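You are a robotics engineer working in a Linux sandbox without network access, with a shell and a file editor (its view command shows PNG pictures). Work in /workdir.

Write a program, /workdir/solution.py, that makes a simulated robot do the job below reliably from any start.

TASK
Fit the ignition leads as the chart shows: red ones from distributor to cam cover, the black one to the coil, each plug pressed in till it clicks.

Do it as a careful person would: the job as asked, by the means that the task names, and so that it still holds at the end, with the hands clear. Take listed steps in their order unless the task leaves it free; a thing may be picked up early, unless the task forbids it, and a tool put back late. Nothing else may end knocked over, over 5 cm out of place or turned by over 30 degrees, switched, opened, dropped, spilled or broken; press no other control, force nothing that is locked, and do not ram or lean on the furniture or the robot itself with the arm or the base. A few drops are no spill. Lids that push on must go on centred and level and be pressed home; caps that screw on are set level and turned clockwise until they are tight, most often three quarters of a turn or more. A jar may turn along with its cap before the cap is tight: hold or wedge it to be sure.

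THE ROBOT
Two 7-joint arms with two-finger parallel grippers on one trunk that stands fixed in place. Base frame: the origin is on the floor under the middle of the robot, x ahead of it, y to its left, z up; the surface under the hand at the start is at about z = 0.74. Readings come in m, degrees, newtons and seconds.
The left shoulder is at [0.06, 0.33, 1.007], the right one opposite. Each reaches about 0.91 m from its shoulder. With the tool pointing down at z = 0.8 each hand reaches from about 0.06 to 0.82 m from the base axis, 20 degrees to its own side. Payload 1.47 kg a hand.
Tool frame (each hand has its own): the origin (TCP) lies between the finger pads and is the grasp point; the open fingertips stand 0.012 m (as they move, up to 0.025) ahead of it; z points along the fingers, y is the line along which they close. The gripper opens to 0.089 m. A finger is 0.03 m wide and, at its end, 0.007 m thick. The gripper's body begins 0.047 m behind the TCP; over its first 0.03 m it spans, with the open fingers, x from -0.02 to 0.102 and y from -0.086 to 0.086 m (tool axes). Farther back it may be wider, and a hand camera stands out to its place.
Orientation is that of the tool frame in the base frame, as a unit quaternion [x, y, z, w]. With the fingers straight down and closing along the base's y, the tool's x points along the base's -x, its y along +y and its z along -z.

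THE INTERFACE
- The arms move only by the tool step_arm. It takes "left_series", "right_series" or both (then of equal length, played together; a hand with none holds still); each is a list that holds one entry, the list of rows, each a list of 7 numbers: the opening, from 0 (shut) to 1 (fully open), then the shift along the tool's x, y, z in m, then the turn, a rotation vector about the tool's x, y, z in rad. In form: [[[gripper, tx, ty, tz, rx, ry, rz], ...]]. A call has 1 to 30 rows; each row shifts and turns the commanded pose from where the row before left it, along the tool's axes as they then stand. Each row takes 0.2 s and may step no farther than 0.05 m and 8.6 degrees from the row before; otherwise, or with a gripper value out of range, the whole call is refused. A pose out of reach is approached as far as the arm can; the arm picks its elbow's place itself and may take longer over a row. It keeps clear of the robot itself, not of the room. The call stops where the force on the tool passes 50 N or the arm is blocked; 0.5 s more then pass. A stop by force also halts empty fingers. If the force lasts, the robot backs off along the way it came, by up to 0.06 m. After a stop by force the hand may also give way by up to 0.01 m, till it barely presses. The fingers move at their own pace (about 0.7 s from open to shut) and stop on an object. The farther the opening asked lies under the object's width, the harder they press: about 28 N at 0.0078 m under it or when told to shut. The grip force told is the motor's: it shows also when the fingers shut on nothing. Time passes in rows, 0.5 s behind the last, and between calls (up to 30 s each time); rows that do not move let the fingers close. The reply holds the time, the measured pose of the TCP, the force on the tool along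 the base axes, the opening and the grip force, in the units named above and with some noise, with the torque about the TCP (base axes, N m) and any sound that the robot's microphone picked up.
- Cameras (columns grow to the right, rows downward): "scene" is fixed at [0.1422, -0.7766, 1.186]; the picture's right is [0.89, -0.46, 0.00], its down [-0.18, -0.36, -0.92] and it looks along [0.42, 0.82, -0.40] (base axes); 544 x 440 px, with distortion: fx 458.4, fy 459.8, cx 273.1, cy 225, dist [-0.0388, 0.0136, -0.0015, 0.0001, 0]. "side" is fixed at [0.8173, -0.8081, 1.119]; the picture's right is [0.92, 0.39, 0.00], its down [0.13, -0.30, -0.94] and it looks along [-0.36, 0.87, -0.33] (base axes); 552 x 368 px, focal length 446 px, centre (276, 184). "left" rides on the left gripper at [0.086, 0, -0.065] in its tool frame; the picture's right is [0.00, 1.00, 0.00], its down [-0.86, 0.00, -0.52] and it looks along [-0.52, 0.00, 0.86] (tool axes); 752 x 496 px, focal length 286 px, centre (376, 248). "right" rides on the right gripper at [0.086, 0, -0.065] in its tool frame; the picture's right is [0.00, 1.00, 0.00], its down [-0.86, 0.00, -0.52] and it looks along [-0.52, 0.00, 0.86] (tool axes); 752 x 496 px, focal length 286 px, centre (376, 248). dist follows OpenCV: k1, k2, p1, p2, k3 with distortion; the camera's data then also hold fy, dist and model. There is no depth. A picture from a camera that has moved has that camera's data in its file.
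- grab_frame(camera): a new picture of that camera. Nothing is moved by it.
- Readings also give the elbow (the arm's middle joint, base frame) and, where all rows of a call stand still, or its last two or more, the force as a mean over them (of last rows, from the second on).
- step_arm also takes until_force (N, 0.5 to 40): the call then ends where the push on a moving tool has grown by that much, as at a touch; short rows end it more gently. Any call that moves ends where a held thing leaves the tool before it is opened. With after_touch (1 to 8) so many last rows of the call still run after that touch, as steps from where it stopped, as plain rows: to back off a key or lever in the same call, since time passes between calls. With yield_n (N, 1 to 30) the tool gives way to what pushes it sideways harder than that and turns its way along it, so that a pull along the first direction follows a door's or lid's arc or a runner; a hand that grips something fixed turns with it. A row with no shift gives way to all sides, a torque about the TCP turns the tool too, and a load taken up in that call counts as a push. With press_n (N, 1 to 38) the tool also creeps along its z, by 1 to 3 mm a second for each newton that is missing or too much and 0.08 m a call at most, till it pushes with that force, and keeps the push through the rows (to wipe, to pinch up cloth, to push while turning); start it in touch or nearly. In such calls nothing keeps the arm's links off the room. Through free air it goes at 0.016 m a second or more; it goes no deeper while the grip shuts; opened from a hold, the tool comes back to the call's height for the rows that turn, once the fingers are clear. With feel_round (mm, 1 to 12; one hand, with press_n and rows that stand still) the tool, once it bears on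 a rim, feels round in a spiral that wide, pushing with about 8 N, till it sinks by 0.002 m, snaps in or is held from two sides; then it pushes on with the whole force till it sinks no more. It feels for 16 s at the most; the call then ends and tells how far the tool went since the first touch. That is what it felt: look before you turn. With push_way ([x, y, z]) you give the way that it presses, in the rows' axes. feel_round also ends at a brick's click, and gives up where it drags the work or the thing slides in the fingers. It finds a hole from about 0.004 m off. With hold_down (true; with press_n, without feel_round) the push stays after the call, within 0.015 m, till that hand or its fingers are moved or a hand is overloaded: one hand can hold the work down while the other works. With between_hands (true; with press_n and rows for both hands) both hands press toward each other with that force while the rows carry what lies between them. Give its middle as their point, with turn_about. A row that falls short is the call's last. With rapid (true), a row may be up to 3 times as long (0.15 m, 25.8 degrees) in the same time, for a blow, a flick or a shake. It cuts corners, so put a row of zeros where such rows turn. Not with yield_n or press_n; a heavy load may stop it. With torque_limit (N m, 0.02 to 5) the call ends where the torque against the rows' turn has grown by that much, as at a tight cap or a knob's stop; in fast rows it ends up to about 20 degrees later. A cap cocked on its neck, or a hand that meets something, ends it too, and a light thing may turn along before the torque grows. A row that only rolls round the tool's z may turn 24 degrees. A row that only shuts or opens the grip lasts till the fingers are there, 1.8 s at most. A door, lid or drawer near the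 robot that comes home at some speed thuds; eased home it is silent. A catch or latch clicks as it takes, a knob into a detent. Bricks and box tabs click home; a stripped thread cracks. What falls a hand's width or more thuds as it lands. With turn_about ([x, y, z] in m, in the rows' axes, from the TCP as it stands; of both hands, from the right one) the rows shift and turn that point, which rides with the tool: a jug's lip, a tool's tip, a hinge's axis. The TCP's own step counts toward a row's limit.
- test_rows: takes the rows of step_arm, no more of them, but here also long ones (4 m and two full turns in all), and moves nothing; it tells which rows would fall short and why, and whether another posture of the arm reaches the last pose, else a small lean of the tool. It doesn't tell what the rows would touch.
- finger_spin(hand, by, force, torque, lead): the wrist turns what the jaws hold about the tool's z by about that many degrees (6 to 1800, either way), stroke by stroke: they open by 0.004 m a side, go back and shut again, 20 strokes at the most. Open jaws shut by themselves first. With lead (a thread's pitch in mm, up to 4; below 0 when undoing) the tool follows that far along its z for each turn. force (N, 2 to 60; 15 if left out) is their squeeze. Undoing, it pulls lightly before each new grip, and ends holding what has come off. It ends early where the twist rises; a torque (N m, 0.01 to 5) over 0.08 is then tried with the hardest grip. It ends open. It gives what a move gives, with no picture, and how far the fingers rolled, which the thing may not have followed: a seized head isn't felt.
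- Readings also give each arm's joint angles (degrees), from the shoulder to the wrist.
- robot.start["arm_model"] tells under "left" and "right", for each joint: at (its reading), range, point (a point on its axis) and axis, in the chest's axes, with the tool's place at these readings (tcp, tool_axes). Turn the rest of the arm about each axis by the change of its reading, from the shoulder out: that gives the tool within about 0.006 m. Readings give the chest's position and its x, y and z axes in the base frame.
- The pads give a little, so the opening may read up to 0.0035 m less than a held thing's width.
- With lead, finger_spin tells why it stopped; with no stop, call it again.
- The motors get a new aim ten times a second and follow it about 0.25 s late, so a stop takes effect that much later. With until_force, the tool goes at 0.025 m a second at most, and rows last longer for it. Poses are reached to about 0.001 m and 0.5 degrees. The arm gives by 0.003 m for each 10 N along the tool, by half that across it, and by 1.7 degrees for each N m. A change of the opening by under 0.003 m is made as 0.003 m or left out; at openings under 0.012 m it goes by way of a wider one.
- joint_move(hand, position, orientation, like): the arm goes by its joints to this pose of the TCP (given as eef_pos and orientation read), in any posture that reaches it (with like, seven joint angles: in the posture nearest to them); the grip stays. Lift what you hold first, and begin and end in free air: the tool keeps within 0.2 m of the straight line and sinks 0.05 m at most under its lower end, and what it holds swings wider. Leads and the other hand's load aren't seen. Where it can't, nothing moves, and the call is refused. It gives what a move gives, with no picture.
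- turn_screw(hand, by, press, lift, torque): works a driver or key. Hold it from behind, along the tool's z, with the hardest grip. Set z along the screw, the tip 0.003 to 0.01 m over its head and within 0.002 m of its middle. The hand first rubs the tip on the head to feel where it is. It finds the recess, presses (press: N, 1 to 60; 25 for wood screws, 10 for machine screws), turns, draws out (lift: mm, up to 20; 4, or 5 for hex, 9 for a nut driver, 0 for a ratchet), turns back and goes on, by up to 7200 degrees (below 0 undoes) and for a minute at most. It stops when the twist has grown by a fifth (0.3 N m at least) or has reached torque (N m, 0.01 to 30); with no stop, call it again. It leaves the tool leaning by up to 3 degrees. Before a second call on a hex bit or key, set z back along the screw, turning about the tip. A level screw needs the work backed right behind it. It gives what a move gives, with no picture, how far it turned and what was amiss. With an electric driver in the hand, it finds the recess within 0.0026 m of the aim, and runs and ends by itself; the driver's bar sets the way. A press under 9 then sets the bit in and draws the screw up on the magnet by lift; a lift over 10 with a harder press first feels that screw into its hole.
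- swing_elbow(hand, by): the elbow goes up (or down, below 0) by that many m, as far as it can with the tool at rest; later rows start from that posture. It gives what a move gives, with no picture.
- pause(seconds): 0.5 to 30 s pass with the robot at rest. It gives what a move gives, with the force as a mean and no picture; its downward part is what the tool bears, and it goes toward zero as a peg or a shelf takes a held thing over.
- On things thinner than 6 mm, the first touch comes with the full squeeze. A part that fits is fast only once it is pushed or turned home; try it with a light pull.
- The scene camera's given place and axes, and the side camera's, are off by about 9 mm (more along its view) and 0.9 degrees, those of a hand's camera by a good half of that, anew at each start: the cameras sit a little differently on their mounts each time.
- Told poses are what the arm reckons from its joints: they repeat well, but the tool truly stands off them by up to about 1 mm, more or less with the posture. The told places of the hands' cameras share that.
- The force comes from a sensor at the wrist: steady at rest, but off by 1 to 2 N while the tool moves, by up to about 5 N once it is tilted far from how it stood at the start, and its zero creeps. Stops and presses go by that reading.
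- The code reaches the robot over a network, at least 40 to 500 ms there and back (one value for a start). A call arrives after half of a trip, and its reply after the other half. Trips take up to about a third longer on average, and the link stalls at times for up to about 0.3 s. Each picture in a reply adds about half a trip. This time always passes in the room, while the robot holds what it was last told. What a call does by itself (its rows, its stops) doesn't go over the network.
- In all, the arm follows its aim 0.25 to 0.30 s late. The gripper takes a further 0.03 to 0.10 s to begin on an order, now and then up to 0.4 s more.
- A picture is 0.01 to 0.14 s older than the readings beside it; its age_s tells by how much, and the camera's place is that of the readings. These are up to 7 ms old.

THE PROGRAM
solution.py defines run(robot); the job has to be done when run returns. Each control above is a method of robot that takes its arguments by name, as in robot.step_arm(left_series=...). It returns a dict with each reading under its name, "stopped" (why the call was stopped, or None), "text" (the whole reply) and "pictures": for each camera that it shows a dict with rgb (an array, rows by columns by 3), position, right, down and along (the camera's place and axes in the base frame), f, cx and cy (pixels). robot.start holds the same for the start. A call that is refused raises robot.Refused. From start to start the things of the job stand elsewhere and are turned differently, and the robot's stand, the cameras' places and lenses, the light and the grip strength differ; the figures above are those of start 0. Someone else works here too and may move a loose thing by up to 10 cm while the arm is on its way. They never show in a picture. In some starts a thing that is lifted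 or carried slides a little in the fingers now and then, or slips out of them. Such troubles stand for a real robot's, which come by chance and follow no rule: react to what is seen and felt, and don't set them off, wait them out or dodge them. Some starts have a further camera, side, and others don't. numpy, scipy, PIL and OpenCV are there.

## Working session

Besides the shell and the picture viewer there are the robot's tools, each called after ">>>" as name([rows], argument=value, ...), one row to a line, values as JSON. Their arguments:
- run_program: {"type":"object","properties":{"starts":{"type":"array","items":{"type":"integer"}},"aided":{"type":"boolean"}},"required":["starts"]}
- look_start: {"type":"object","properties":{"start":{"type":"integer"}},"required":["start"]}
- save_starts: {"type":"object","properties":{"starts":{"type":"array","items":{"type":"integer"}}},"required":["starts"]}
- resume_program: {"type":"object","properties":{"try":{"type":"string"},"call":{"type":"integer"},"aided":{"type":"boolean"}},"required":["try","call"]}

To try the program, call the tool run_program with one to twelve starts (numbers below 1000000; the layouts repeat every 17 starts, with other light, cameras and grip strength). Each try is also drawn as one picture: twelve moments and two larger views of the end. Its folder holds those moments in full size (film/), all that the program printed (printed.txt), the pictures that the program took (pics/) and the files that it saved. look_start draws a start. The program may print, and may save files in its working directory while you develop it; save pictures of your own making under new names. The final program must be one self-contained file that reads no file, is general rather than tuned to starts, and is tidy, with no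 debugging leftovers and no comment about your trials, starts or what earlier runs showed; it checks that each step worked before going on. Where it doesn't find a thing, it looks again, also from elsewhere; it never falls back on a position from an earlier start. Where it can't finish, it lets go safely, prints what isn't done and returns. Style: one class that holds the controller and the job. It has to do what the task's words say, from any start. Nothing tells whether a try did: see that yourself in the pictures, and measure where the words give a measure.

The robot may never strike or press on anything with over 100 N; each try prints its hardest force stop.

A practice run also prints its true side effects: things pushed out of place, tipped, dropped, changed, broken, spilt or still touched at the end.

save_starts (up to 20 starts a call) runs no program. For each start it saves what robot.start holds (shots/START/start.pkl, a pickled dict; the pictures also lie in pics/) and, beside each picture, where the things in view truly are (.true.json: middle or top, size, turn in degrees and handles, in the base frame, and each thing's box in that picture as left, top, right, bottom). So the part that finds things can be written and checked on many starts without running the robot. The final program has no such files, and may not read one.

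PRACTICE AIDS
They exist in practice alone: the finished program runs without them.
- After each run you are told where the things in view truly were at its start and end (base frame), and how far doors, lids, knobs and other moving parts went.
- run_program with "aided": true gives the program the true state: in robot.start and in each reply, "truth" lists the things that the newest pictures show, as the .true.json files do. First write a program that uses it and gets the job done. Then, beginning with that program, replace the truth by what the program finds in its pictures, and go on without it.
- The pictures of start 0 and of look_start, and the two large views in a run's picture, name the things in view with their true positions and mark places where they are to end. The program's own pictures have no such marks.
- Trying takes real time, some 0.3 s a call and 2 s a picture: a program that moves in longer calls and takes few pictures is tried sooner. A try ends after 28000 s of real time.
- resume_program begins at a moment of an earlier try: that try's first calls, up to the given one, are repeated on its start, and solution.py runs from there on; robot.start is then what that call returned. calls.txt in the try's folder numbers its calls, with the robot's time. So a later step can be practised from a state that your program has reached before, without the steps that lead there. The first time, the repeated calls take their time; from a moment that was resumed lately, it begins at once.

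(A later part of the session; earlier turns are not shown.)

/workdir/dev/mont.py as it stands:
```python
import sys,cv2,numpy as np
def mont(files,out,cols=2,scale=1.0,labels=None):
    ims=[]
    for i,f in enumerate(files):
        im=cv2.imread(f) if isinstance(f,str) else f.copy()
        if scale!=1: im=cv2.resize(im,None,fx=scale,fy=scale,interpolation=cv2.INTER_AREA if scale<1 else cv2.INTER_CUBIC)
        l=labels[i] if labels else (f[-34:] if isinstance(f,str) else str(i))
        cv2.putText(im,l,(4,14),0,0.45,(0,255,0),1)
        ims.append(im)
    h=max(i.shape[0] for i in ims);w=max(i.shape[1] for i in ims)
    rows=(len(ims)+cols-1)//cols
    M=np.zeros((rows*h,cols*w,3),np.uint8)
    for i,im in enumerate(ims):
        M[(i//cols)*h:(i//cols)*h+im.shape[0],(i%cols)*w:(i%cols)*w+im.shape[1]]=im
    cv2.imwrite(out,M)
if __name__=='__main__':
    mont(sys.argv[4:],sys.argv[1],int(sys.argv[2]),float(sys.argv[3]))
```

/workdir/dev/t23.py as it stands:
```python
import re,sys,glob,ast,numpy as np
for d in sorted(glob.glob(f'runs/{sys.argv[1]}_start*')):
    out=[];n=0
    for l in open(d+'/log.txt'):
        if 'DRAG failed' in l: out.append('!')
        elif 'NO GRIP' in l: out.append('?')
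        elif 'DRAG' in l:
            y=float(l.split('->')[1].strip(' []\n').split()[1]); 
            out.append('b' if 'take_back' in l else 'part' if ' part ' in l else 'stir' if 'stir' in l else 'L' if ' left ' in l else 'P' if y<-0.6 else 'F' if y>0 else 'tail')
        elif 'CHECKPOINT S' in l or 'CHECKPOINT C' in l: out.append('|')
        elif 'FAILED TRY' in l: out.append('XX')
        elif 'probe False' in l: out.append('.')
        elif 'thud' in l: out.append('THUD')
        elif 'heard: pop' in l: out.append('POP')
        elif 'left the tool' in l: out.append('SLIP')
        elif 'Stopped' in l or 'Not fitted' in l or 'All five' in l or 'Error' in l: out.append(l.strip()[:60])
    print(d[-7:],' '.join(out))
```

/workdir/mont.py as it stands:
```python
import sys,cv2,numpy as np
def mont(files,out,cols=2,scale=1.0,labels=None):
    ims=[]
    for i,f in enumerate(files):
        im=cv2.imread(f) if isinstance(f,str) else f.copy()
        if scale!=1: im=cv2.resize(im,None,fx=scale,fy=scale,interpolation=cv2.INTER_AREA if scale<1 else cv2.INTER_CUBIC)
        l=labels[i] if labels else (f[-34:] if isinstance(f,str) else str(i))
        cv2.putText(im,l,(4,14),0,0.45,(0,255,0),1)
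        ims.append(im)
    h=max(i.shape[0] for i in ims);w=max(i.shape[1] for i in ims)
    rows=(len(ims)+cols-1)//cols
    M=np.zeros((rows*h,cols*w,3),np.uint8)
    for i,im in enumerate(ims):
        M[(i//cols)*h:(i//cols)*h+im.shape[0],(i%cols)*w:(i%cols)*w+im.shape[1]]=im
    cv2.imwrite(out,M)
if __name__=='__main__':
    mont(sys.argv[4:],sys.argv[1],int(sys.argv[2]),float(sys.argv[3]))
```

>>> run_program(starts=[1039,1515,1505,1507,1509,1511,1502,1510,1512,1500,1503,1508], aided=true)

```text
start 1039: the program ran to its end; ended at 1252 s after 949 calls; force stops 0; side effects: none; picture: runs/027_start1039/film.png
truly, at the start (base frame, m): red ignition lead middle [0.634, -0.002, 0.749]; red plug middle [0.78, 0.258, 0.753], turned -104.0 degrees; red plug middle [0.576, -0.29, 0.748], turned -174.0 degrees; red ignition lead middle [0.55, 0.135, 0.744]; red plug middle [0.555, 0.436, 0.748], turned -173.0 degrees; red plug middle [0.521, -0.166, 0.748], turned 177.0 degrees; red ignition lead middle [0.738, -0.083, 0.749]; red plug middle [0.735, 0.215, 0.749], turned 6.0 degrees; red plug middle [0.809, -0.375, 0.749], turned -142.0 degrees; red ignition lead middle [0.694, 0.143, 0.744]; red plug middle [0.711, 0.442, 0.748], turned -174.0 degrees; red plug middle [0.663, -0.157, 0.748], turned -179.0 degrees; black ignition lead middle [0.76, -0.033, 0.745]; black plug middle [0.725, 0.136, 0.748], turned -168.0 degrees; black plug middle [0.799, -0.202, 0.748], turned 10.0 degrees
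truly, at the end (base frame, m): red ignition lead middle [0.478, 0.017, 1.006]; red plug middle [0.478, 0.1, 0.851], turned -165.0 degrees; red plug middle [0.491, -0.077, 0.851], turned -13.0 degrees; red ignition lead middle [0.456, 0.093, 0.988]; red plug middle [0.478, 0.26, 0.851], turned -162.0 degrees; red plug middle [0.448, -0.077, 0.851], turned -19.0 degrees; red ignition lead middle [0.455, 0.153, 0.981]; red plug middle [0.478, 0.34, 0.851], turned -166.0 degrees; red plug middle [0.448, -0.033, 0.851], turned -19.0 degrees; red ignition lead middle [0.473, 0.068, 1.003]; red plug middle [0.478, 0.181, 0.851], turned -166.0 degrees; red plug middle [0.492, -0.033, 0.851], turned -16.0 degrees; black ignition lead middle [0.468, -0.124, 0.941]; black plug middle [0.47, -0.054, 0.851], turned -149.0 degrees; black plug middle [0.47, -0.195, 0.851], turned -46.0 degrees; ignition chart middle [0.899, 0.104, 0.904], turned -78.0 degrees

start 1515: the program ran to its end; ended at 1386 s after 1038 calls; force stops 0; side effects: none; picture: runs/027_start1515/film.png
truly, at the start (base frame, m): red ignition lead middle [0.634, -0.002, 0.749]; red plug middle [0.78, 0.258, 0.753], turned -104.0 degrees; red plug middle [0.576, -0.29, 0.748], turned -174.0 degrees; red ignition lead middle [0.55, 0.135, 0.744]; red plug middle [0.555, 0.436, 0.748], turned -173.0 degrees; red plug middle [0.521, -0.166, 0.748], turned 177.0 degrees; red ignition lead middle [0.738, -0.083, 0.749]; red plug middle [0.735, 0.215, 0.749], turned 6.0 degrees; red plug middle [0.809, -0.375, 0.749], turned -142.0 degrees; red ignition lead middle [0.694, 0.143, 0.744]; red plug middle [0.711, 0.442, 0.748], turned -174.0 degrees; red plug middle [0.663, -0.157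, 0.748], turned -179.0 degrees; black ignition lead middle [0.76, -0.033, 0.745]; black plug middle [0.725, 0.136, 0.748], turned -168.0 degrees; black plug middle [0.799, -0.202, 0.748], turned 10.0 degrees
truly, at the end (base frame, m): red ignition lead middle [0.414, -0.825, 0.744]; red plug middle [0.408, -0.524, 0.748], turned -2.0 degrees; red plug middle [0.475, -1.119, 0.748], turned -157.0 degrees; red ignition lead middle [0.486, 0.072, 1.002]; red plug middle [0.491, -0.033, 0.851], turned 5.0 degrees; red plug middle [0.478, 0.18, 0.851], turned -180.0 degrees; red ignition lead middle [0.464, 0.155, 0.982]; red plug middle [0.478, 0.34, 0.851], turned 11.0 degrees; red plug middle [0.448, -0.033, 0.851], turned 173.0 degrees; red ignition lead middle [0.459, 0.09, 0.988]; red plug middle [0.478, 0.26, 0.851], turned -165.0 degrees; red plug middle [0.448, -0.077, 0.851], turned -14.0 degrees; black ignition lead middle [0.465, -0.124, 0.941]; black plug middle [0.47, -0.055, 0.851], turned -153.0 degrees; black plug middle [0.47, -0.195, 0.851], turned -42.0 degrees; ignition chart middle [0.899, 0.104, 0.904], turned -78.0 degrees

start 1505: the program ran to its end; ended at 1044 s after 814 calls; force stops 0; side effects: none; picture: runs/027_start1505/film.png
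truly, at the start (base frame, m): red ignition lead middle [0.558, -0.031, 0.744]; red plug middle [0.545, 0.269, 0.748], turned -168.0 degrees; red plug middle [0.524, -0.331, 0.748], turned 167.0 degrees; red ignition lead middle [0.603, 0.166, 0.744]; red plug middle [0.588, 0.468, 0.748], turned -4.0 degrees; red plug middle [0.616, -0.137, 0.748], turned -1.0 degrees; red ignition lead middle [0.711, -0.021, 0.744]; red plug middle [0.746, 0.28, 0.748], turned -163.0 degrees; red plug middle [0.676, -0.322, 0.748], turned -14.0 degrees; red ignition lead middle [0.667, 0.151, 0.744]; red plug middle [0.662, 0.454, 0.748], turned -169.0 degrees; red plug middle [0.671, -0.152, 0.748], turned -136.0 degrees; black ignition lead middle [0.746, -0.098, 0.744]; black plug middle [0.761, 0.074, 0.748], turned -175.0 degrees; black plug middle [0.733, -0.271, 0.748], turned -159.0 degrees
truly, at the end (base frame, m): red ignition lead middle [0.484, 0.016, 1.006]; red plug middle [0.477, 0.1, 0.851], turned -152.0 degrees; red plug middle [0.491, -0.077, 0.851], turned -15.0 degrees; red ignition lead middle [0.477, 0.075, 1.002]; red plug middle [0.478, 0.181, 0.851], turned -167.0 degrees; red plug middle [0.492, -0.033, 0.851], turned -14.0 degrees; red ignition lead middle [0.456, 0.091, 0.988]; red plug middle [0.478, 0.26, 0.851], turned -163.0 degrees; red plug middle [0.448, -0.077, 0.851], turned -26.0 degrees; red ignition lead middle [0.457, 0.153, 0.981]; red plug middle [0.478, 0.34, 0.851], turned -160.0 degrees; red plug middle [0.448, -0.033, 0.851], turned -19.0 degrees; black ignition lead middle [0.466, -0.124, 0.941]; black plug middle [0.47, -0.055, 0.851], turned -149.0 degrees; black plug middle [0.47, -0.195, 0.851], turned -47.0 degrees

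start 1507: the program ran to its end; ended at 1471 s after 868 calls; force stops 0; side effects: none; picture: runs/027_start1507/film.png
truly, at the start (base frame, m): red ignition lead middle [0.516, 0.024, 0.747]; red plug middle [0.527, 0.324, 0.761], turned 134.0 degrees; red plug middle [0.476, -0.275, 0.748], turned -10.0 degrees; red ignition lead middle [0.53, 0.142, 0.748]; red plug middle [0.501, 0.442, 0.749], turned -167.0 degrees; red plug middle [0.56, -0.159, 0.748], turned 8.0 degrees; red ignition lead middle [0.602, -0.036, 0.745]; red plug middle [0.693, 0.25, 0.75], turned -120.0 degrees; red plug middle [0.553, -0.334, 0.748], turned -13.0 degrees; red ignition lead middle [0.661, 0.108, 0.744]; red plug middle [0.679, 0.41, 0.748], turned -7.0 degrees; red plug middle [0.626, -0.193, 0.748], turned -9.0 degrees; black ignition lead middle [0.675, -0.117, 0.744]; black plug middle [0.718, 0.051, 0.748], turned -163.0 degrees; black plug middle [0.632, -0.285, 0.748], turned -174.0 degrees
truly, at the end (base frame, m): red ignition lead middle [0.407, 0.044, 0.989]; red plug middle [0.428, 0.21, 0.851], turned -166.0 degrees; red plug middle [0.398, -0.127, 0.851], turned -5.0 degrees; red ignition lead middle [0.426, 0.023, 1.002]; red plug middle [0.428, 0.13, 0.851], turned -166.0 degrees; red plug middle [0.442, -0.083, 0.851], turned -20.0 degrees; red ignition lead middle [0.432, -0.041, 1.004]; red plug middle [0.428, 0.05, 0.851], turned -166.0 degrees; red plug middle [0.442, -0.127, 0.851], turned -16.0 degrees; red ignition lead middle [0.406, 0.103, 0.981]; red plug middle [0.428, 0.29, 0.851], turned -166.0 degrees; red plug middle [0.398, -0.083, 0.851], turned -18.0 degrees; black ignition lead middle [0.418, -0.175,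 0.941]; black plug middle [0.421, -0.105, 0.851], turned -149.0 degrees; black plug middle [0.42, -0.245, 0.851], turned -44.0 degrees

start 1509: the program ran to its end; ended at 1010 s after 793 calls; force stops 0; side effects: none; picture: runs/027_start1509/film.png
truly, at the start (base frame, m): red ignition lead middle [0.481, -0.011, 0.745]; red plug middle [0.464, 0.291, 0.749], turned -89.0 degrees; red plug middle [0.522, -0.311, 0.749], turned -72.0 degrees; red ignition lead middle [0.501, 0.084, 0.744]; red plug middle [0.483, 0.387, 0.748], turned -178.0 degrees; red plug middle [0.518, -0.218, 0.748], turned 3.0 degrees; red ignition lead middle [0.472, 0.189, 0.748]; red plug middle [0.471, 0.489, 0.748], turned -178.0 degrees; red plug middle [0.425, -0.108, 0.748], turned -16.0 degrees; red ignition lead middle [0.625, 0.021, 0.744]; red plug middle [0.582, 0.321, 0.748], turned -172.0 degrees; red plug middle [0.678, -0.277, 0.748], turned 6.0 degrees; black ignition lead middle [0.634, 0.025, 0.748]; black plug middle [0.616, 0.196, 0.748], turned 8.0 degrees; black plug middle [0.633, -0.148, 0.749], turned -177.0 degrees; ignition chart middle [0.736, 0.194, 0.904], turned -90.0 degrees
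truly, at the end (base frame, m): red ignition lead middle [0.387, 0.007, 1.005]; red plug middle [0.378, 0.1, 0.851], turned 12.0 degrees; red plug middle [0.391, -0.077, 0.851], turned 168.0 degrees; red ignition lead middle [0.378, 0.076, 1.002]; red plug middle [0.378, 0.18, 0.851], turned -165.0 degrees; red plug middle [0.392, -0.033, 0.851], turned -16.0 degrees; red ignition lead middle [0.356, 0.092, 0.988]; red plug middle [0.378, 0.26, 0.851], turned -164.0 degrees; red plug middle [0.348, -0.077, 0.851], turned -20.0 degrees; red ignition lead middle [0.356, 0.153, 0.981]; red plug middle [0.378, 0.34, 0.851], turned -166.0 degrees; red plug middle [0.348, -0.033, 0.851], turned -15.0 degrees; black ignition lead middle [0.365, -0.123, 0.941]; black plug middle [0.37, -0.055, 0.851], turned -150.0 degrees; black plug middle [0.37, -0.195, 0.851], turned -44.0 degrees; ignition chart middle [0.736, 0.194, 0.904], turned -90.0 degrees

start 1511: the program ran to its end; ended at 1014 s after 816 calls; force stops 0; side effects: none; picture: runs/027_start1511/film.png
truly, at the start (base frame, m): red ignition lead middle [0.529, 0.111, 0.744]; red plug middle [0.535, 0.414, 0.748], turned 4.0 degrees; red plug middle [0.504, -0.19, 0.748], turned 174.0 degrees; red ignition lead middle [0.497, 0.183, 0.744]; red plug middle [0.519, 0.485, 0.748], turned 166.0 degrees; red plug middle [0.486, -0.12, 0.748], turned -1.0 degrees; red ignition lead middle [0.686, -0.005, 0.744]; red plug middle [0.637, 0.293, 0.748], turned 8.0 degrees; red plug middle [0.719, -0.306, 0.748], turned -173.0 degrees; red ignition lead middle [0.604, 0.065, 0.744]; red plug middle [0.628, 0.367, 0.748], turned -170.0 degrees; red plug middle [0.58, -0.237, 0.748], turned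 -146.0 degrees; black ignition lead middle [0.669, 0.047, 0.748]; black plug middle [0.696, 0.218, 0.748], turned -14.0 degrees; black plug middle [0.648, -0.125, 0.748], turned 177.0 degrees
truly, at the end (base frame, m): red ignition lead middle [0.43, 0.017, 1.006]; red plug middle [0.428, 0.1, 0.851], turned -161.0 degrees; red plug middle [0.442, -0.077, 0.851], turned -20.0 degrees; red ignition lead middle [0.406, 0.093, 0.988]; red plug middle [0.428, 0.26, 0.851], turned -162.0 degrees; red plug middle [0.398, -0.077, 0.851], turned -21.0 degrees; red ignition lead middle [0.405, 0.154, 0.981]; red plug middle [0.428, 0.34, 0.851], turned -163.0 degrees; red plug middle [0.398, -0.033, 0.851], turned -22.0 degrees; red ignition lead middle [0.425, 0.068, 1.003]; red plug middle [0.428, 0.18, 0.851], turned -166.0 degrees; red plug middle [0.442, -0.033, 0.851], turned -17.0 degrees; black ignition lead middle [0.416, -0.124, 0.941]; black plug middle [0.42, -0.055, 0.851], turned -145.0 degrees; black plug middle [0.42, -0.195, 0.851], turned -50.0 degrees; ignition chart middle [0.84, -0.038, 0.904], turned -76.0 degrees

start 1502: the program ran to its end; ended at 1270 s after 882 calls; force stops 0; side effects: none; picture: runs/027_start1502/film.png
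truly, at the start (base frame, m): red ignition lead middle [0.54, -0.087, 0.746]; red plug middle [0.561, 0.213, 0.748], turned -177.0 degrees; red plug middle [0.486, -0.384, 0.748], turned -14.0 degrees; red ignition lead middle [0.555, 0.016, 0.749]; red plug middle [0.549, 0.317, 0.748], turned -6.0 degrees; red plug middle [0.546, -0.285, 0.748], turned -6.0 degrees; red ignition lead middle [0.571, 0.134, 0.751]; red plug middle [0.591, 0.435, 0.748], turned -5.0 degrees; red plug middle [0.585, -0.166, 0.749], turned -166.0 degrees; red ignition lead middle [0.783, -0.042, 0.745]; red plug middle [0.814, 0.259, 0.748], turned -7.0 degrees; red plug middle [0.753, -0.344, 0.748], turned 175.0 degrees; black ignition lead middle [0.722, -0.09, 0.744]; black plug middle [0.753, 0.08, 0.748], turned 180.0 degrees; black plug middle [0.691, -0.261, 0.748], turned -165.0 degrees
truly, at the end (base frame, m): red ignition lead middle [0.482, -0.032, 1.006]; red plug middle [0.478, 0.05, 0.851], turned -162.0 degrees; red plug middle [0.492, -0.127, 0.851], turned -14.0 degrees; red ignition lead middle [0.476, 0.025, 1.002]; red plug middle [0.478, 0.13, 0.851], turned -161.0 degrees; red plug middle [0.492, -0.083, 0.851], turned -21.0 degrees; red ignition lead middle [0.454, 0.039, 0.987]; red plug middle [0.478, 0.21, 0.851], turned -163.0 degrees; red plug middle [0.448, -0.127, 0.851], turned -20.0 degrees; red ignition lead middle [0.455, 0.103, 0.981]; red plug middle [0.478, 0.29, 0.851], turned -166.0 degrees; red plug middle [0.448, -0.083, 0.851], turned -18.0 degrees; black ignition lead middle [0.467, -0.174, 0.941]; black plug middle [0.47, -0.105, 0.851], turned -150.0 degrees; black plug middle [0.47, -0.245, 0.851], turned -42.0 degrees

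start 1510: the program ran to its end; ended at 1316 s after 865 calls; force stops 0; side effects: none; picture: runs/027_start1510/film.png
truly, at the start (base frame, m): red ignition lead middle [0.457, -0.073, 0.744]; red plug middle [0.42, 0.227, 0.748], turned 5.0 degrees; red plug middle [0.493, -0.374, 0.748], turned -168.0 degrees; red ignition lead middle [0.399, 0.096, 0.744]; red plug middle [0.386, 0.399, 0.748], turned -172.0 degrees; red plug middle [0.403, -0.207, 0.748], turned -178.0 degrees; red ignition lead middle [0.597, -0.066, 0.744]; red plug middle [0.56, 0.232, 0.748], turned 14.0 degrees; red plug middle [0.589, -0.367, 0.748], turned 177.0 degrees; red ignition lead middle [0.558, 0.079, 0.75]; red plug middle [0.508, 0.375, 0.748], turned 178.0 degrees; red plug middle [0.65, -0.209, 0.749], turned -31.0 degrees; black ignition lead middle [0.534, -0.119, 0.749]; black plug middle [0.645, 0.013, 0.749], turned -40.0 degrees; black plug middle [0.41, -0.239, 0.748], turned 132.0 degrees
truly, at the end (base frame, m): red ignition lead middle [0.325, 0.027, 1.004]; red plug middle [0.342, -0.083, 0.851], turned -17.0 degrees; red ignition lead middle [0.329, -0.036, 1.004]; red plug middle [0.328, 0.05, 0.851], turned -166.0 degrees; red plug middle [0.341, -0.127, 0.851], turned -15.0 degrees; red ignition lead middle [0.304, 0.041, 0.988]; red plug middle [0.328, 0.21, 0.851], turned -165.0 degrees; red plug middle [0.298, -0.127, 0.851], turned -19.0 degrees; red ignition lead middle [0.308, 0.106, 0.981]; red plug middle [0.328, 0.29, 0.851], turned 16.0 degrees; red plug middle [0.298, -0.083, 0.851], turned 169.0 degrees; black ignition lead middle [0.322, -0.176, 0.94]; black plug middle [0.32, -0.105, 0.851], turned 45.0 degrees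; black plug middle [0.32, -0.245, 0.851], turned 121.0 degrees; ignition chart middle [0.741, 0.055, 0.904], turned -96.0 degrees

start 1512: the program ran to its end; ended at 1332 s after 920 calls; force stops 0; side effects: none; picture: runs/027_start1512/film.png
truly, at the start (base frame, m): red ignition lead middle [0.551, -0.049, 0.746]; red plug middle [0.544, 0.252, 0.748], turned 5.0 degrees; red plug middle [0.546, -0.351, 0.748], turned 175.0 degrees; red ignition lead middle [0.543, 0.025, 0.749]; red plug middle [0.562, 0.327, 0.749], turned -13.0 degrees; red plug middle [0.528, -0.278, 0.748], turned 179.0 degrees; red ignition lead middle [0.619, -0.071, 0.744]; red plug middle [0.599, 0.23, 0.748], turned -169.0 degrees; red plug middle [0.604, -0.373, 0.748], turned 177.0 degrees; red ignition lead middle [0.658, 0.08, 0.744]; red plug middle [0.637, 0.382, 0.748], turned -169.0 degrees; red plug middle [0.674, -0.222, 0.748], turned -174.0 degrees; black ignition lead middle [0.703, -0.151, 0.744]; black plug middle [0.715, 0.022, 0.748], turned -174.0 degrees; black plug middle [0.693, -0.324, 0.748], turned -158.0 degrees
truly, at the end (base frame, m): red ignition lead middle [0.477, -0.034, 1.006]; red plug middle [0.478, 0.05, 0.851], turned -164.0 degrees; red plug middle [0.492, -0.127, 0.851], turned -15.0 degrees; red ignition lead middle [0.472, 0.028, 1.002]; red plug middle [0.478, 0.131, 0.851], turned -164.0 degrees; red plug middle [0.492, -0.083, 0.851], turned -21.0 degrees; red ignition lead middle [0.454, 0.041, 0.988]; red plug middle [0.478, 0.21, 0.851], turned -160.0 degrees; red plug middle [0.448, -0.127, 0.851], turned -20.0 degrees; red ignition lead middle [0.455, 0.103, 0.981]; red plug middle [0.478, 0.29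, 0.851], turned -165.0 degrees; red plug middle [0.448, -0.083, 0.851], turned -20.0 degrees; black ignition lead middle [0.466, -0.174, 0.941]; black plug middle [0.47, -0.104, 0.851], turned -153.0 degrees; black plug middle [0.47, -0.245, 0.851], turned -41.0 degrees; ignition chart middle [0.908, 0.032, 0.904], turned -102.0 degrees

start 1500: the program ran to its end; ended at 1345 s after 889 calls; force stops 0; side effects: none; picture: runs/027_start1500/film.png
truly, at the start (base frame, m): red ignition lead middle [0.512, 0.058, 0.744]; red plug middle [0.503, 0.361, 0.748], turned -2.0 degrees; red plug middle [0.521, -0.245, 0.748], turned -1.0 degrees; red ignition lead middle [0.556, 0.089, 0.744]; red plug middle [0.538, 0.391, 0.748], turned -4.0 degrees; red plug middle [0.572, -0.214, 0.748], turned 0.0 degrees; red ignition lead middle [0.633, -0.027, 0.746]; red plug middle [0.752, 0.247, 0.748], turned 155.0 degrees; red plug middle [0.575, -0.323, 0.748], turned -8.0 degrees; red ignition lead middle [0.676, 0.051, 0.744]; red plug middle [0.639, 0.35, 0.748], turned -167.0 degrees; red plug middle [0.702, -0.25, 0.748], turned -173.0 degrees; black ignition lead middle [0.735, -0.108, 0.748]; black plug middle [0.695, 0.06, 0.748], turned -167.0 degrees; black plug middle [0.792, -0.271, 0.748], turned 20.0 degrees
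truly, at the end (base frame, m): red ignition lead middle [0.431, -0.034, 1.006]; red plug middle [0.428, 0.05, 0.851], turned -164.0 degrees; red plug middle [0.442, -0.127, 0.851], turned -17.0 degrees; red ignition lead middle [0.407, 0.043, 0.988]; red plug middle [0.428, 0.21, 0.851], turned -166.0 degrees; red plug middle [0.398, -0.127, 0.851], turned -11.0 degrees; red ignition lead middle [0.425, 0.02, 1.002]; red plug middle [0.428, 0.131, 0.851], turned -164.0 degrees; red plug middle [0.442, -0.083, 0.851], turned -21.0 degrees; red ignition lead middle [0.407, 0.103, 0.981]; red plug middle [0.428, 0.29, 0.851], turned -164.0 degrees; red plug middle [0.398, -0.083, 0.851], turned -22.0 degrees; black ignition lead middle [0.416, -0.175, 0.941]; black plug middle [0.42, -0.105, 0.851], turned -149.0 degrees; black plug middle [0.42, -0.245, 0.851], turned -46.0 degrees; ignition chart middle [0.824, 0.011, 0.904], turned -100.0 degrees

start 1503: the program ran to its end; ended at 914 s after 803 calls; force stops 0; side effects: none; picture: runs/027_start1503/film.png
truly, at the start (base frame, m): red ignition lead middle [0.554, -0.047, 0.744]; red plug middle [0.517, 0.254, 0.748], turned 5.0 degrees; red plug middle [0.583, -0.348, 0.748], turned -173.0 degrees; red ignition lead middle [0.494, 0.115, 0.744]; red plug middle [0.491, 0.418, 0.748], turned -7.0 degrees; red plug middle [0.496, -0.188, 0.748], turned -3.0 degrees; red ignition lead middle [0.6, 0.031, 0.744]; red plug middle [0.59, 0.333, 0.748], turned -179.0 degrees; red plug middle [0.652, -0.265, 0.748], turned -161.0 degrees; red ignition lead middle [0.551, 0.056, 0.746]; red plug middle [0.549, 0.359, 0.748], turned -180.0 degrees; red plug middle [0.545, -0.247, 0.748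], turned -3.0 degrees; black ignition lead middle [0.683, -0.064, 0.744]; black plug middle [0.676, 0.109, 0.748], turned -167.0 degrees; black plug middle [0.691, -0.237, 0.748], turned -152.0 degrees; ignition chart middle [0.786, 0.037, 0.904], turned -90.0 degrees
truly, at the end (base frame, m): red ignition lead middle [0.428, -0.034, 1.006]; red plug middle [0.428, 0.05, 0.851], turned -166.0 degrees; red plug middle [0.441, -0.127, 0.851], turned -7.0 degrees; red ignition lead middle [0.407, 0.042, 0.988]; red plug middle [0.428, 0.21, 0.851], turned -159.0 degrees; red plug middle [0.398, -0.127, 0.851], turned -21.0 degrees; red ignition lead middle [0.405, 0.104, 0.98]; red plug middle [0.428, 0.29, 0.851], turned -170.0 degrees; red plug middle [0.398, -0.083, 0.851], turned -15.0 degrees; red ignition lead middle [0.424, 0.019, 1.003]; red plug middle [0.428, 0.13, 0.851], turned -165.0 degrees; red plug middle [0.442, -0.083, 0.851], turned -18.0 degrees; black ignition lead middle [0.417, -0.175, 0.941]; black plug middle [0.42, -0.105, 0.851], turned -148.0 degrees; black plug middle [0.42, -0.245, 0.851], turned -45.0 degrees; ignition chart middle [0.786, 0.037, 0.904], turned -90.0 degrees

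start 1508: the program ran to its end; ended at 1056 s after 842 calls; force stops 0; side effects: none; picture: runs/027_start1508/film.png
truly, at the start (base frame, m): red ignition lead middle [0.564, -0.073, 0.744]; red plug middle [0.508, 0.224, 0.748], turned 8.0 degrees; red plug middle [0.625, -0.37, 0.748], turned -1.0 degrees; red ignition lead middle [0.571, 0.089, 0.746]; red plug middle [0.568, 0.391, 0.748], turned -175.0 degrees; red plug middle [0.521, -0.207, 0.749], turned -92.0 degrees; red ignition lead middle [0.666, -0.027, 0.744]; red plug middle [0.67, 0.276, 0.748], turned -11.0 degrees; red plug middle [0.662, -0.33, 0.748], turned -5.0 degrees; red ignition lead middle [0.606, -0.025, 0.746]; red plug middle [0.627, 0.276, 0.748], turned -3.0 degrees; red plug middle [0.531, -0.316, 0.748], turned 164.0 degrees; black ignition lead middle [0.688, -0.029, 0.744]; black plug middle [0.681, 0.144, 0.748], turned -13.0 degrees; black plug middle [0.708, -0.2, 0.748], turned -164.0 degrees; ignition chart middle [0.811, 0.104, 0.904], turned -97.0 degrees
truly, at the end (base frame, m): red ignition lead middle [0.407, 0.043, 0.989]; red plug middle [0.428, 0.21, 0.851], turned -165.0 degrees; red plug middle [0.398, -0.127, 0.851], turned -14.0 degrees; red ignition lead middle [0.425, 0.023, 1.002]; red plug middle [0.428, 0.13, 0.851], turned -165.0 degrees; red plug middle [0.442, -0.084, 0.851], turned -11.0 degrees; red ignition lead middle [0.406, 0.104, 0.98]; red plug middle [0.428, 0.29, 0.851], turned -165.0 degrees; red plug middle [0.398, -0.083, 0.851], turned -20.0 degrees; red ignition lead middle [0.43, -0.044, 1.005]; red plug middle [0.428, 0.05, 0.851], turned -165.0 degrees; red plug middle [0.441, -0.127, 0.851],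 turned -19.0 degrees; black ignition lead middle [0.415, -0.174, 0.941]; black plug middle [0.42, -0.105, 0.851], turned -148.0 degrees; black plug middle [0.419, -0.245, 0.851], turned -48.0 degrees; ignition chart middle [0.811, 0.104, 0.904], turned -97.0 degrees
```

```bash
cd /workdir && python3 dev/t23.py 027; grep "NEAR\|travel.*False\|leant\|blocked\|passed its limit" runs/027_*/log.txt | cut -c1-220 | head -60
```

```text
art1039 P b b P b P P P ! stir P F L | F L | F L | F L | F L | All five leads are fitted.
art1500 P P P P ! stir ! P ! P tail L | F L | F L | F L | F L | All five leads are fitted.
art1502 P ? b b b SLIP P P P L | F L | F L tail L | F L | F L | All five leads are fitted.
art1503 P b P P P P | F L | F L | F L | F L | All five leads are fitted.
art1505 P P P P tail L | F L | F L | F L | F L | All five leads are fitted.
art1507 P P P b b b P P tail L | F L | F L | F L | F L | All five leads are fitted.
art1508 P ! P P ? b ! b P P L | F L | F L | F L | F L | All five leads are fitted.
art1509 P P P P L | F L | F L | F L | F L . | All five leads are fitted.
art1510 P P b b ! b P b b P b | F L | F L part ! | F L | F L | All five leads are fitted.
art1511 P P P P P b L | F L | F L | F L | F L | All five leads are fitted.
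art1512 P b SLIP ! b b b P P P tail L | F L | F L | F L | F L tail L | All five leads are fitted.
art1515 P b P P P P ! stir L tail L | F L stir part | F L part ! | F L | stir ! stir ! stir ! ? Stopped: no red lead could be laid out Not fitted: red lead T4 to S4
runs/027_start1039/log.txt:[160 t=239] NEAR right 2.0 [ 0.53  -0.159  0.769] ['take', 'shut_on', 'shut_on', 'shift']
runs/027_start1500/log.txt:[144 t=223] travel right [ 0.7981 -0.2867  0.8167] False [ 20. -10.   2. 137. -25.  27.  43.] [-268.3  132.8  163.1]
runs/027_start1508/log.txt:[118 t=162] NEAR left 2.7 [ 0.48  -0.056  0.766] ['take', 'shut_on', 'shut_on', 'shift']
runs/027_start1508/log.txt:[133 t=185] NEAR left 3.5 [ 0.48  -0.034  0.766] ['take', 'shut_on', 'shut_on', 'shift']
runs/027_start1515/log.txt:[123 t=177] NEAR right 1.7 [ 0.529 -0.158  0.769] ['take', 'shut_on', 'shut_on', 'shift']
```

```bash
cd /workdir && cat dev/sum.sh; dev/sum.sh 027 1515 200 | tail -120
```

```text
#!/bin/bash
# usage: sum.sh RUN START  -> brief of the log
sed 's/"[a-z]* joints allow a turn about the tool.s z of: \[[^]]*\]"\(, \)\?//g' /workdir/runs/$1_start$2/log.txt | grep -v "None \[\]$" | grep -v "pic \|  press\|options\|let go\|heard: snap\|calib" | sed "s/np.float64//g; s/array//g; s/'//g; s/, /,/g" | cut -c1-${3:-170}
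[383 t=501] scan [(b,0.66,-0.42,96),(r,0.57,-0.44,84),(r,0.67,-0.59,-12)]
[383 t=501] DRAG drag_best lay_out right red [ 0.57 -0.44] -> [0.62 0.12]
[386 t=507] approach right red [ 0.5728 -0.4391] moved 2
[391 t=514] take right True [ 0.5701 -0.4604  0.7678] dz 1.2 open 0.027 lift 0.0 lean 40 cost 0.0 -> 0.0165
[395 t=524]   laid [0.62 0.12]
[401 t=529] scan [(b,0.66,-0.42,96),(r,0.66,-0.47,-72),(r,0.63,-0.48,-6),(r,0.57,-0.51,-90),(r,0.62,0.12,90)]
[401 t=529] DRAG lay_out take_both_ends left red [0.62 0.12] -> [0.62 0.39]
[405 t=537] approach left red [0.6175 0.115 ] moved 1
[410 t=544] take left True [0.6179 0.0946 0.7678] dz 2.1 open 0.027 lift 0.0 lean 40 cost 1.64 -> 0.0165
[414 t=551]   laid [0.62 0.39]
[421 t=559] scan [(b,0.69,-0.42,84),(r,0.62,0.39,90),(r,0.64,-0.24,-78),(r,0.65,-0.13,60),(r,0.72,-0.1,18)]
[434 t=574] scan [(r,0.65,-0.14,66),(r,0.72,-0.1,18),(b,0.69,-0.42,84),(r,0.64,-0.24,-84),(r,0.62,0.39,90),(b,0.71,-0.78,-84),(r,0.4,-1.13,-90),(r,0.41,-0.49,78)]
[450 t=594] scan [(r,0.65,-0.14,66),(r,0.72,-0.1,18),(b,0.69,-0.42,84),(r,0.64,-0.24,-78),(r,0.62,0.39,90),(b,0.71,-0.78,-84),(r,0.4,-1.13,-90),(r,0.41,-0.49,78)]
[450 t=594] DRAG drag_best stir right red [ 0.72 -0.1 ] -> [ 0.68 -0.42]
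[455 t=606] approach right red [ 0.7218 -0.098 ] moved 1
[462 t=615] take right True [ 0.7013 -0.1047  0.7678] dz 1.6 open 0.027 lift 0.0 lean 40 cost 0.0 -> 0.016
[466 t=624]   laid [ 0.68 -0.42]
[473 t=631] scan [(b,0.69,-0.42,90),(r,0.62,0.39,90),(r,0.71,-0.27,-18),(r,0.64,-0.24,-84),(r,0.66,-0.13,60)]
[476 t=636] approach left red [0.6195 0.387 ] moved 1
[481 t=643] take left True [0.6193 0.3689 0.7674] dz 2.3 open 0.027 lift 0.0 lean 20 cost 1.52 -> 0.0165
[481 t=643] DRAG part lay_out right red [ 0.71 -0.27] -> [ 0.4  -1.16]
[484 t=648] approach right red [ 0.7078 -0.266 ] moved 2
[489 t=654] take right True [ 0.6862 -0.2613  0.7678] dz 2.0 open 0.027 lift 0.0 lean 40 cost 0.8 -> 0.0165
[494 t=696]   laid [ 0.41 -1.12]
[504 t=708] scan [(b,0.69,-0.42,90),(r,0.62,0.39,90),(r,0.64,-0.24,-84),(r,0.51,-0.5,78)]
[509 t=716] approach left red [0.6195 0.387 ] moved 1
[514 t=721] tilt left [0.6187 0.3864 0.7476] 0.4 90 3
[519 t=728] take left True [0.6188 0.3566 0.766 ] dz 1.3 open 0.03 lift 0.0 lean 57 cost 0.0 -> 0.0165
[525 t=737] approach right red [ 0.6315 -0.211 ] moved 3
[528 t=740] tilt right [ 0.6308 -0.2134  0.7486] 2.1 -89 2
[534 t=748] take right True [ 0.6302 -0.1841  0.7664] dz 1.2 open 0.03 lift 0.0 lean 55 cost 0.0 -> 0.0165
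[535 t=749] CHECKPOINT both1 calls 535
[540 t=759] seat T2
[559 t=777] probe True depth 13.1
[559 t=777] seat S2
[577 t=794] probe True depth 13.9
[583 t=804] CHECKPOINT S2 calls 583
[587 t=806] scan [(b,0.69,-0.42,84),(r,0.51,-0.5,78)]
[587 t=806] DRAG drag_best lay_out right black [ 0.69 -0.42] -> [0.62 0.12]
[590 t=811] approach right black [ 0.6888 -0.4191] moved 2
[598 t=820] take right True [ 0.6865 -0.4385  0.7678] dz 2.3 open 0.027 lift 0.0 lean 40 cost 0.0 -> 0.0165
[602 t=831]   laid [0.62 0.11]
[608 t=837] scan [(b,0.62,-0.25,-90),(r,0.51,-0.5,78),(b,0.62,0.11,90)]
[608 t=837] DRAG lay_out take_both_ends left black [0.62 0.11] -> [0.62 0.26]
[611 t=843] approach left black [0.6195 0.111 ] moved 3
[619 t=852] take left True [0.6201 0.0932 0.7678] dz 1.9 open 0.027 lift 0.0 lean 40 cost 1.67 -> 0.0165
[623 t=858]   laid [0.62 0.26]
[630 t=867] scan [(b,0.62,0.26,90),(r,0.51,-0.5,84),(b,0.62,-0.1,-90),(b,0.62,-0.12,-90)]
[633 t=873] approach left black [0.6195 0.255 ] moved 1
[641 t=882] take left True [0.6218 0.236  0.7672] dz 3.5 open 0.035 lift 0.0 lean 40 cost 1.61 -> 0.0168
[641 t=882] DRAG part lay_out right black [ 0.62 -0.12] -> [ 0.71 -0.78]
[644 t=887] approach right black [ 0.6155 -0.119 ] moved 16
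[649 t=894] take right True [ 0.6156 -0.0897  0.7637] dz 2.5 open 0.027 lift 0.0 lean 0 cost 1.47 -> 0.0165
   [650 t=897.1] step_arm stopped in row 3 (right hand): the force on the tool changed by as much as was asked; the commanded pose now lies on the rows line,as far along as the tool got ["stopped in r
[653 t=901] DRAG failed
[667 t=920] scan [(b,0.62,0.25,102),(r,0.51,-0.5,78),(b,0.62,-0.11,-96),(r,0.42,-1.13,-90),(r,0.4,-1.13,-90)]
[672 t=929] approach left black [0.6188 0.2487] moved 2
[675 t=932] tilt left [0.6207 0.2487 0.7484] 0.5 100 2
[683 t=942] take left True [0.6257 0.2194 0.766 ] dz 1.3 open 0.03 lift 0.0 lean 57 cost 0.0 -> 0.0165
[689 t=950] approach right black [ 0.6255 -0.081 ] moved 9
[692 t=953] tilt right [ 0.624  -0.0871  0.7485] 22.5 -90 2
[697 t=959] take right True [ 0.624  -0.0633  0.7687] dz 1.2 open 0.03 lift 0.0 lean 28 cost 0.0 -> 0.0165
[698 t=960] CHECKPOINT both2 calls 698
[703 t=968] seat C
[726 t=989] probe True depth 13.2
[726 t=989] seat coil
[747 t=1008] probe True depth 13.0
[753 t=1020] CHECKPOINT C calls 753
[757 t=1022] scan [(r,0.51,-0.5,78)]
[757 t=1022] DRAG drag_best lay_out right red [ 0.51 -0.5 ] -> [0.62 0.12]
[760 t=1027] approach right red [ 0.5122 -0.5013] moved 1
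[765 t=1033] take right True [ 0.5084 -0.5225  0.7678] dz 2.1 open 0.027 lift 0.0 lean 40 cost 0.0 -> 0.0165
[769 t=1043]   laid [0.62 0.12]
[775 t=1049] scan [(r,0.55,-0.51,-102),(r,0.62,0.12,90)]
[775 t=1049] DRAG lay_out take_both_ends left red [0.62 0.12] -> [0.62 0.39]
[778 t=1055] approach left red [0.6195 0.115 ] moved 0
[786 t=1065] take left True [0.6192 0.0944 0.7678] dz 2.2 open 0.027 lift 0.0 lean 40 cost 1.62 -> 0.0155
[790 t=1072]   laid [0.62 0.39]
[797 t=1080] scan [(r,0.62,0.39,90),(r,0.58,-0.23,-96)]
[802 t=1088] approach left red [0.6195 0.387 ] moved 1
[807 t=1093] tilt left [0.6204 0.3867 0.7486] -2.9 90 3
[812 t=1100] take left True [0.6205 0.3559 0.7659] dz 1.2 open 0.03 lift 0.0 lean 57 cost 0.0 -> 0.016
[818 t=1109] approach right red [ 0.5801 -0.1989] moved 3
[823 t=1113] tilt right [ 0.5793 -0.202   0.7502] -2.7 -96 3
[828 t=1120] take right True [ 0.5826 -0.1715  0.7659] dz 1.3 open 0.03 lift 0.0 lean 57 cost 0.0 -> 0.016
[829 t=1121] CHECKPOINT both3 calls 829
[834 t=1130] seat T3
[854 t=1148] probe True depth 13.7
[854 t=1148] seat S3
[873 t=1165] probe True depth 13.8
   [875 t=1168.3] step_arm None [right hand out of reach,approached as far as the arm can: row 6 (row 6: the arm is stretched; short by 0.011 m and 0.0 degrees)]
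[879 t=1177] CHECKPOINT S3 calls 879
[883 t=1179] scan []
[892 t=1187] scan [(r,0.4,-1.13,-96)]
[902 t=1199] scan [(r,0.4,-1.13,-96)]
[902 t=1199] DRAG drag_best stir right red [ 0.4  -1.13] -> [ 0.56 -0.81]
[905 t=1208] approach right red [ 0.4001 -1.1289] moved 6
[913 t=1219] take right True [ 0.4034 -1.1002  0.7659] dz 1.4 open 0.027 lift 0.0 lean 55 cost 7.05 -> 0.0165
[917 t=1226] DRAG failed
[927 t=1238] scan [(r,0.48,-1.13,-66)]
[937 t=1250] scan [(r,0.48,-1.13,-66)]
[947 t=1262] scan [(r,0.48,-1.13,-66)]
[947 t=1262] DRAG drag_best stir right red [ 0.48 -1.13] -> [ 0.56 -0.81]
[950 t=1269] approach right red [ 0.4787 -1.1299] moved 6
[955 t=1278] take right True [ 0.4636 -1.0962  0.7659] dz 1.8 open 0.027 lift 0.0 lean 55 cost 7.25 -> 0.0165
[959 t=1283] DRAG failed
[969 t=1295] scan [(r,0.48,-1.13,-66)]
[979 t=1307] scan [(r,0.48,-1.13,-66)]
[989 t=1319] scan [(r,0.49,-1.13,-60)]
[989 t=1319] DRAG drag_best stir right red [ 0.49 -1.13] -> [ 0.56 -0.81]
[995 t=1331] approach right red [ 0.486  -1.1293] moved 4
[1004 t=1344] take right False [ 0.4743 -1.0937  0.7719] dz 0.0 open 0.035 lift 0.0 lean 57 cost 9.86 -> 0.0348
[1004 t=1344] DRAG failed
[1014 t=1356] scan [(r,0.48,-1.14,-66)]
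[1024 t=1368] scan [(r,0.48,-1.13,-66)]
[1034 t=1379] scan [(r,0.48,-1.14,-66)]
[1034 t=1379] NO GRIP [(left,[0.479,-1.136]),(right,[0.479,-1.136])]
Stopped: no red lead could be laid out
[1038 t=1385] EMPTY set()
Not fitted: red lead T4 to S4
```

```bash
cd /workdir && grep -n "pic \|scan" runs/027_start1515/log.txt | sed -n '/\[879\|\[88[0-9]/,$p' | head -30; cat dev/lib.py
```

```text
425:[880 t=1177] pic 190 left 
426:[881 t=1177] pic 191 right 
427:[883 t=1179] pic 192 right 
428:[883 t=1179] scan []
429:[885 t=1181] pic 193 left 
430:[886 t=1181] pic 194 right 
431:[888 t=1183] pic 195 right 
432:[890 t=1186] pic 196 right 
433:[892 t=1187] pic 197 right 
434:[892 t=1187] scan [('r', 0.4, -1.13, -96)]
435:[895 t=1191] pic 198 left 
436:[896 t=1191] pic 199 right 
437:[898 t=1193] pic 200 right 
438:[900 t=1196] pic 201 right 
439:[902 t=1199] pic 202 right 
440:[902 t=1199] scan [('r', 0.4, -1.13, -96)]
443:[905 t=1208] pic 203 right 
448:[920 t=1231] pic 204 left 
449:[921 t=1231] pic 205 right 
450:[923 t=1233] pic 206 right 
451:[925 t=1235] pic 207 right 
452:[927 t=1238] pic 208 right 
453:[927 t=1238] scan [('r', 0.48, -1.13, -66)]
454:[930 t=1242] pic 209 left 
455:[931 t=1242] pic 210 right 
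456:[933 t=1244] pic 211 right 
457:[935 t=1247] pic 212 right 
458:[937 t=1250] pic 213 right 
459:[937 t=1250] scan [('r', 0.48, -1.13, -66)]
460:[940 t=1254] pic 214 left 
import glob,pickle,time,json,sys,os
exec(''.join(open(f).read() for f in sorted(glob.glob('/workdir/src/[0-8]*.py'))))
np.set_printoptions(precision=4,suppress=True,linewidth=220)
sys.path.insert(0,'/workdir'); from mont import mont
def fitter(s,run=None,ck='survey'):
    st=pickle.load(open(f'/workdir/shots/{s%17}/start.pkl','rb')); F=LeadFitter(Record(start=st))
    p=f'/workdir/runs/{run}_start{s}/ckpt_{ck}.pkl'
    if run and os.path.exists(p): vars(F).update(pickle.load(open(p,'rb')))
    return F
def view(F,run,s,n):
    v=Record(**pickle.load(open(f'/workdir/runs/{run}_start{s}/view_{n:03d}.pkl','rb'))); v.rgb=v.rgb.astype(np.float32); v.number=n
    return F.correct_view(v,F.camera_error[v.hand])
def views(F,run,s):
    return [view(F,run,s,int(p[-7:-4])) for p in sorted(glob.glob(f'/workdir/runs/{run}_start{s}/view_*.pkl'))]
def bgr(v): return np.ascontiguousarray(v.rgb[...,::-1].astype(np.uint8))
def true_plugs(things):
    out=[]
    leads=[t for t in things if 'lead' in t['name']]
    ends=[np.array(c) for l in leads for c in l['corners']]
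    for t in things:
        if 'plug' in t['name']:
            c=np.array(t['centre']); e=min(ends,key=lambda e:np.linalg.norm(e-c)) if ends else c+1
            a=unit(c-e) if np.linalg.norm(c-e)<0.035 else None
            out.append(Record(colour=t['name'].split()[0],centre=c,axis=a,shoulder=None if a is None else c+a*0.011,raw=t))
    return out
def start_truth(s):
    th=[]
    for f in glob.glob(f'/workdir/shots/{s%17}/pics/*.true.json'):
        for t in json.load(open(f))['things']:
            if not any(t['name']==u['name'] and t['centre']==u['centre'] for u in th): th.append(t)
    return th
```

```bash
cd /workdir && python3 mont.py /tmp/m.png 2 1 runs/027_start1515/view_191.png runs/027_start1515/view_192.png runs/027_start1515/view_196.png runs/027_start1515/view_197.png
```

```text
(no output)
```

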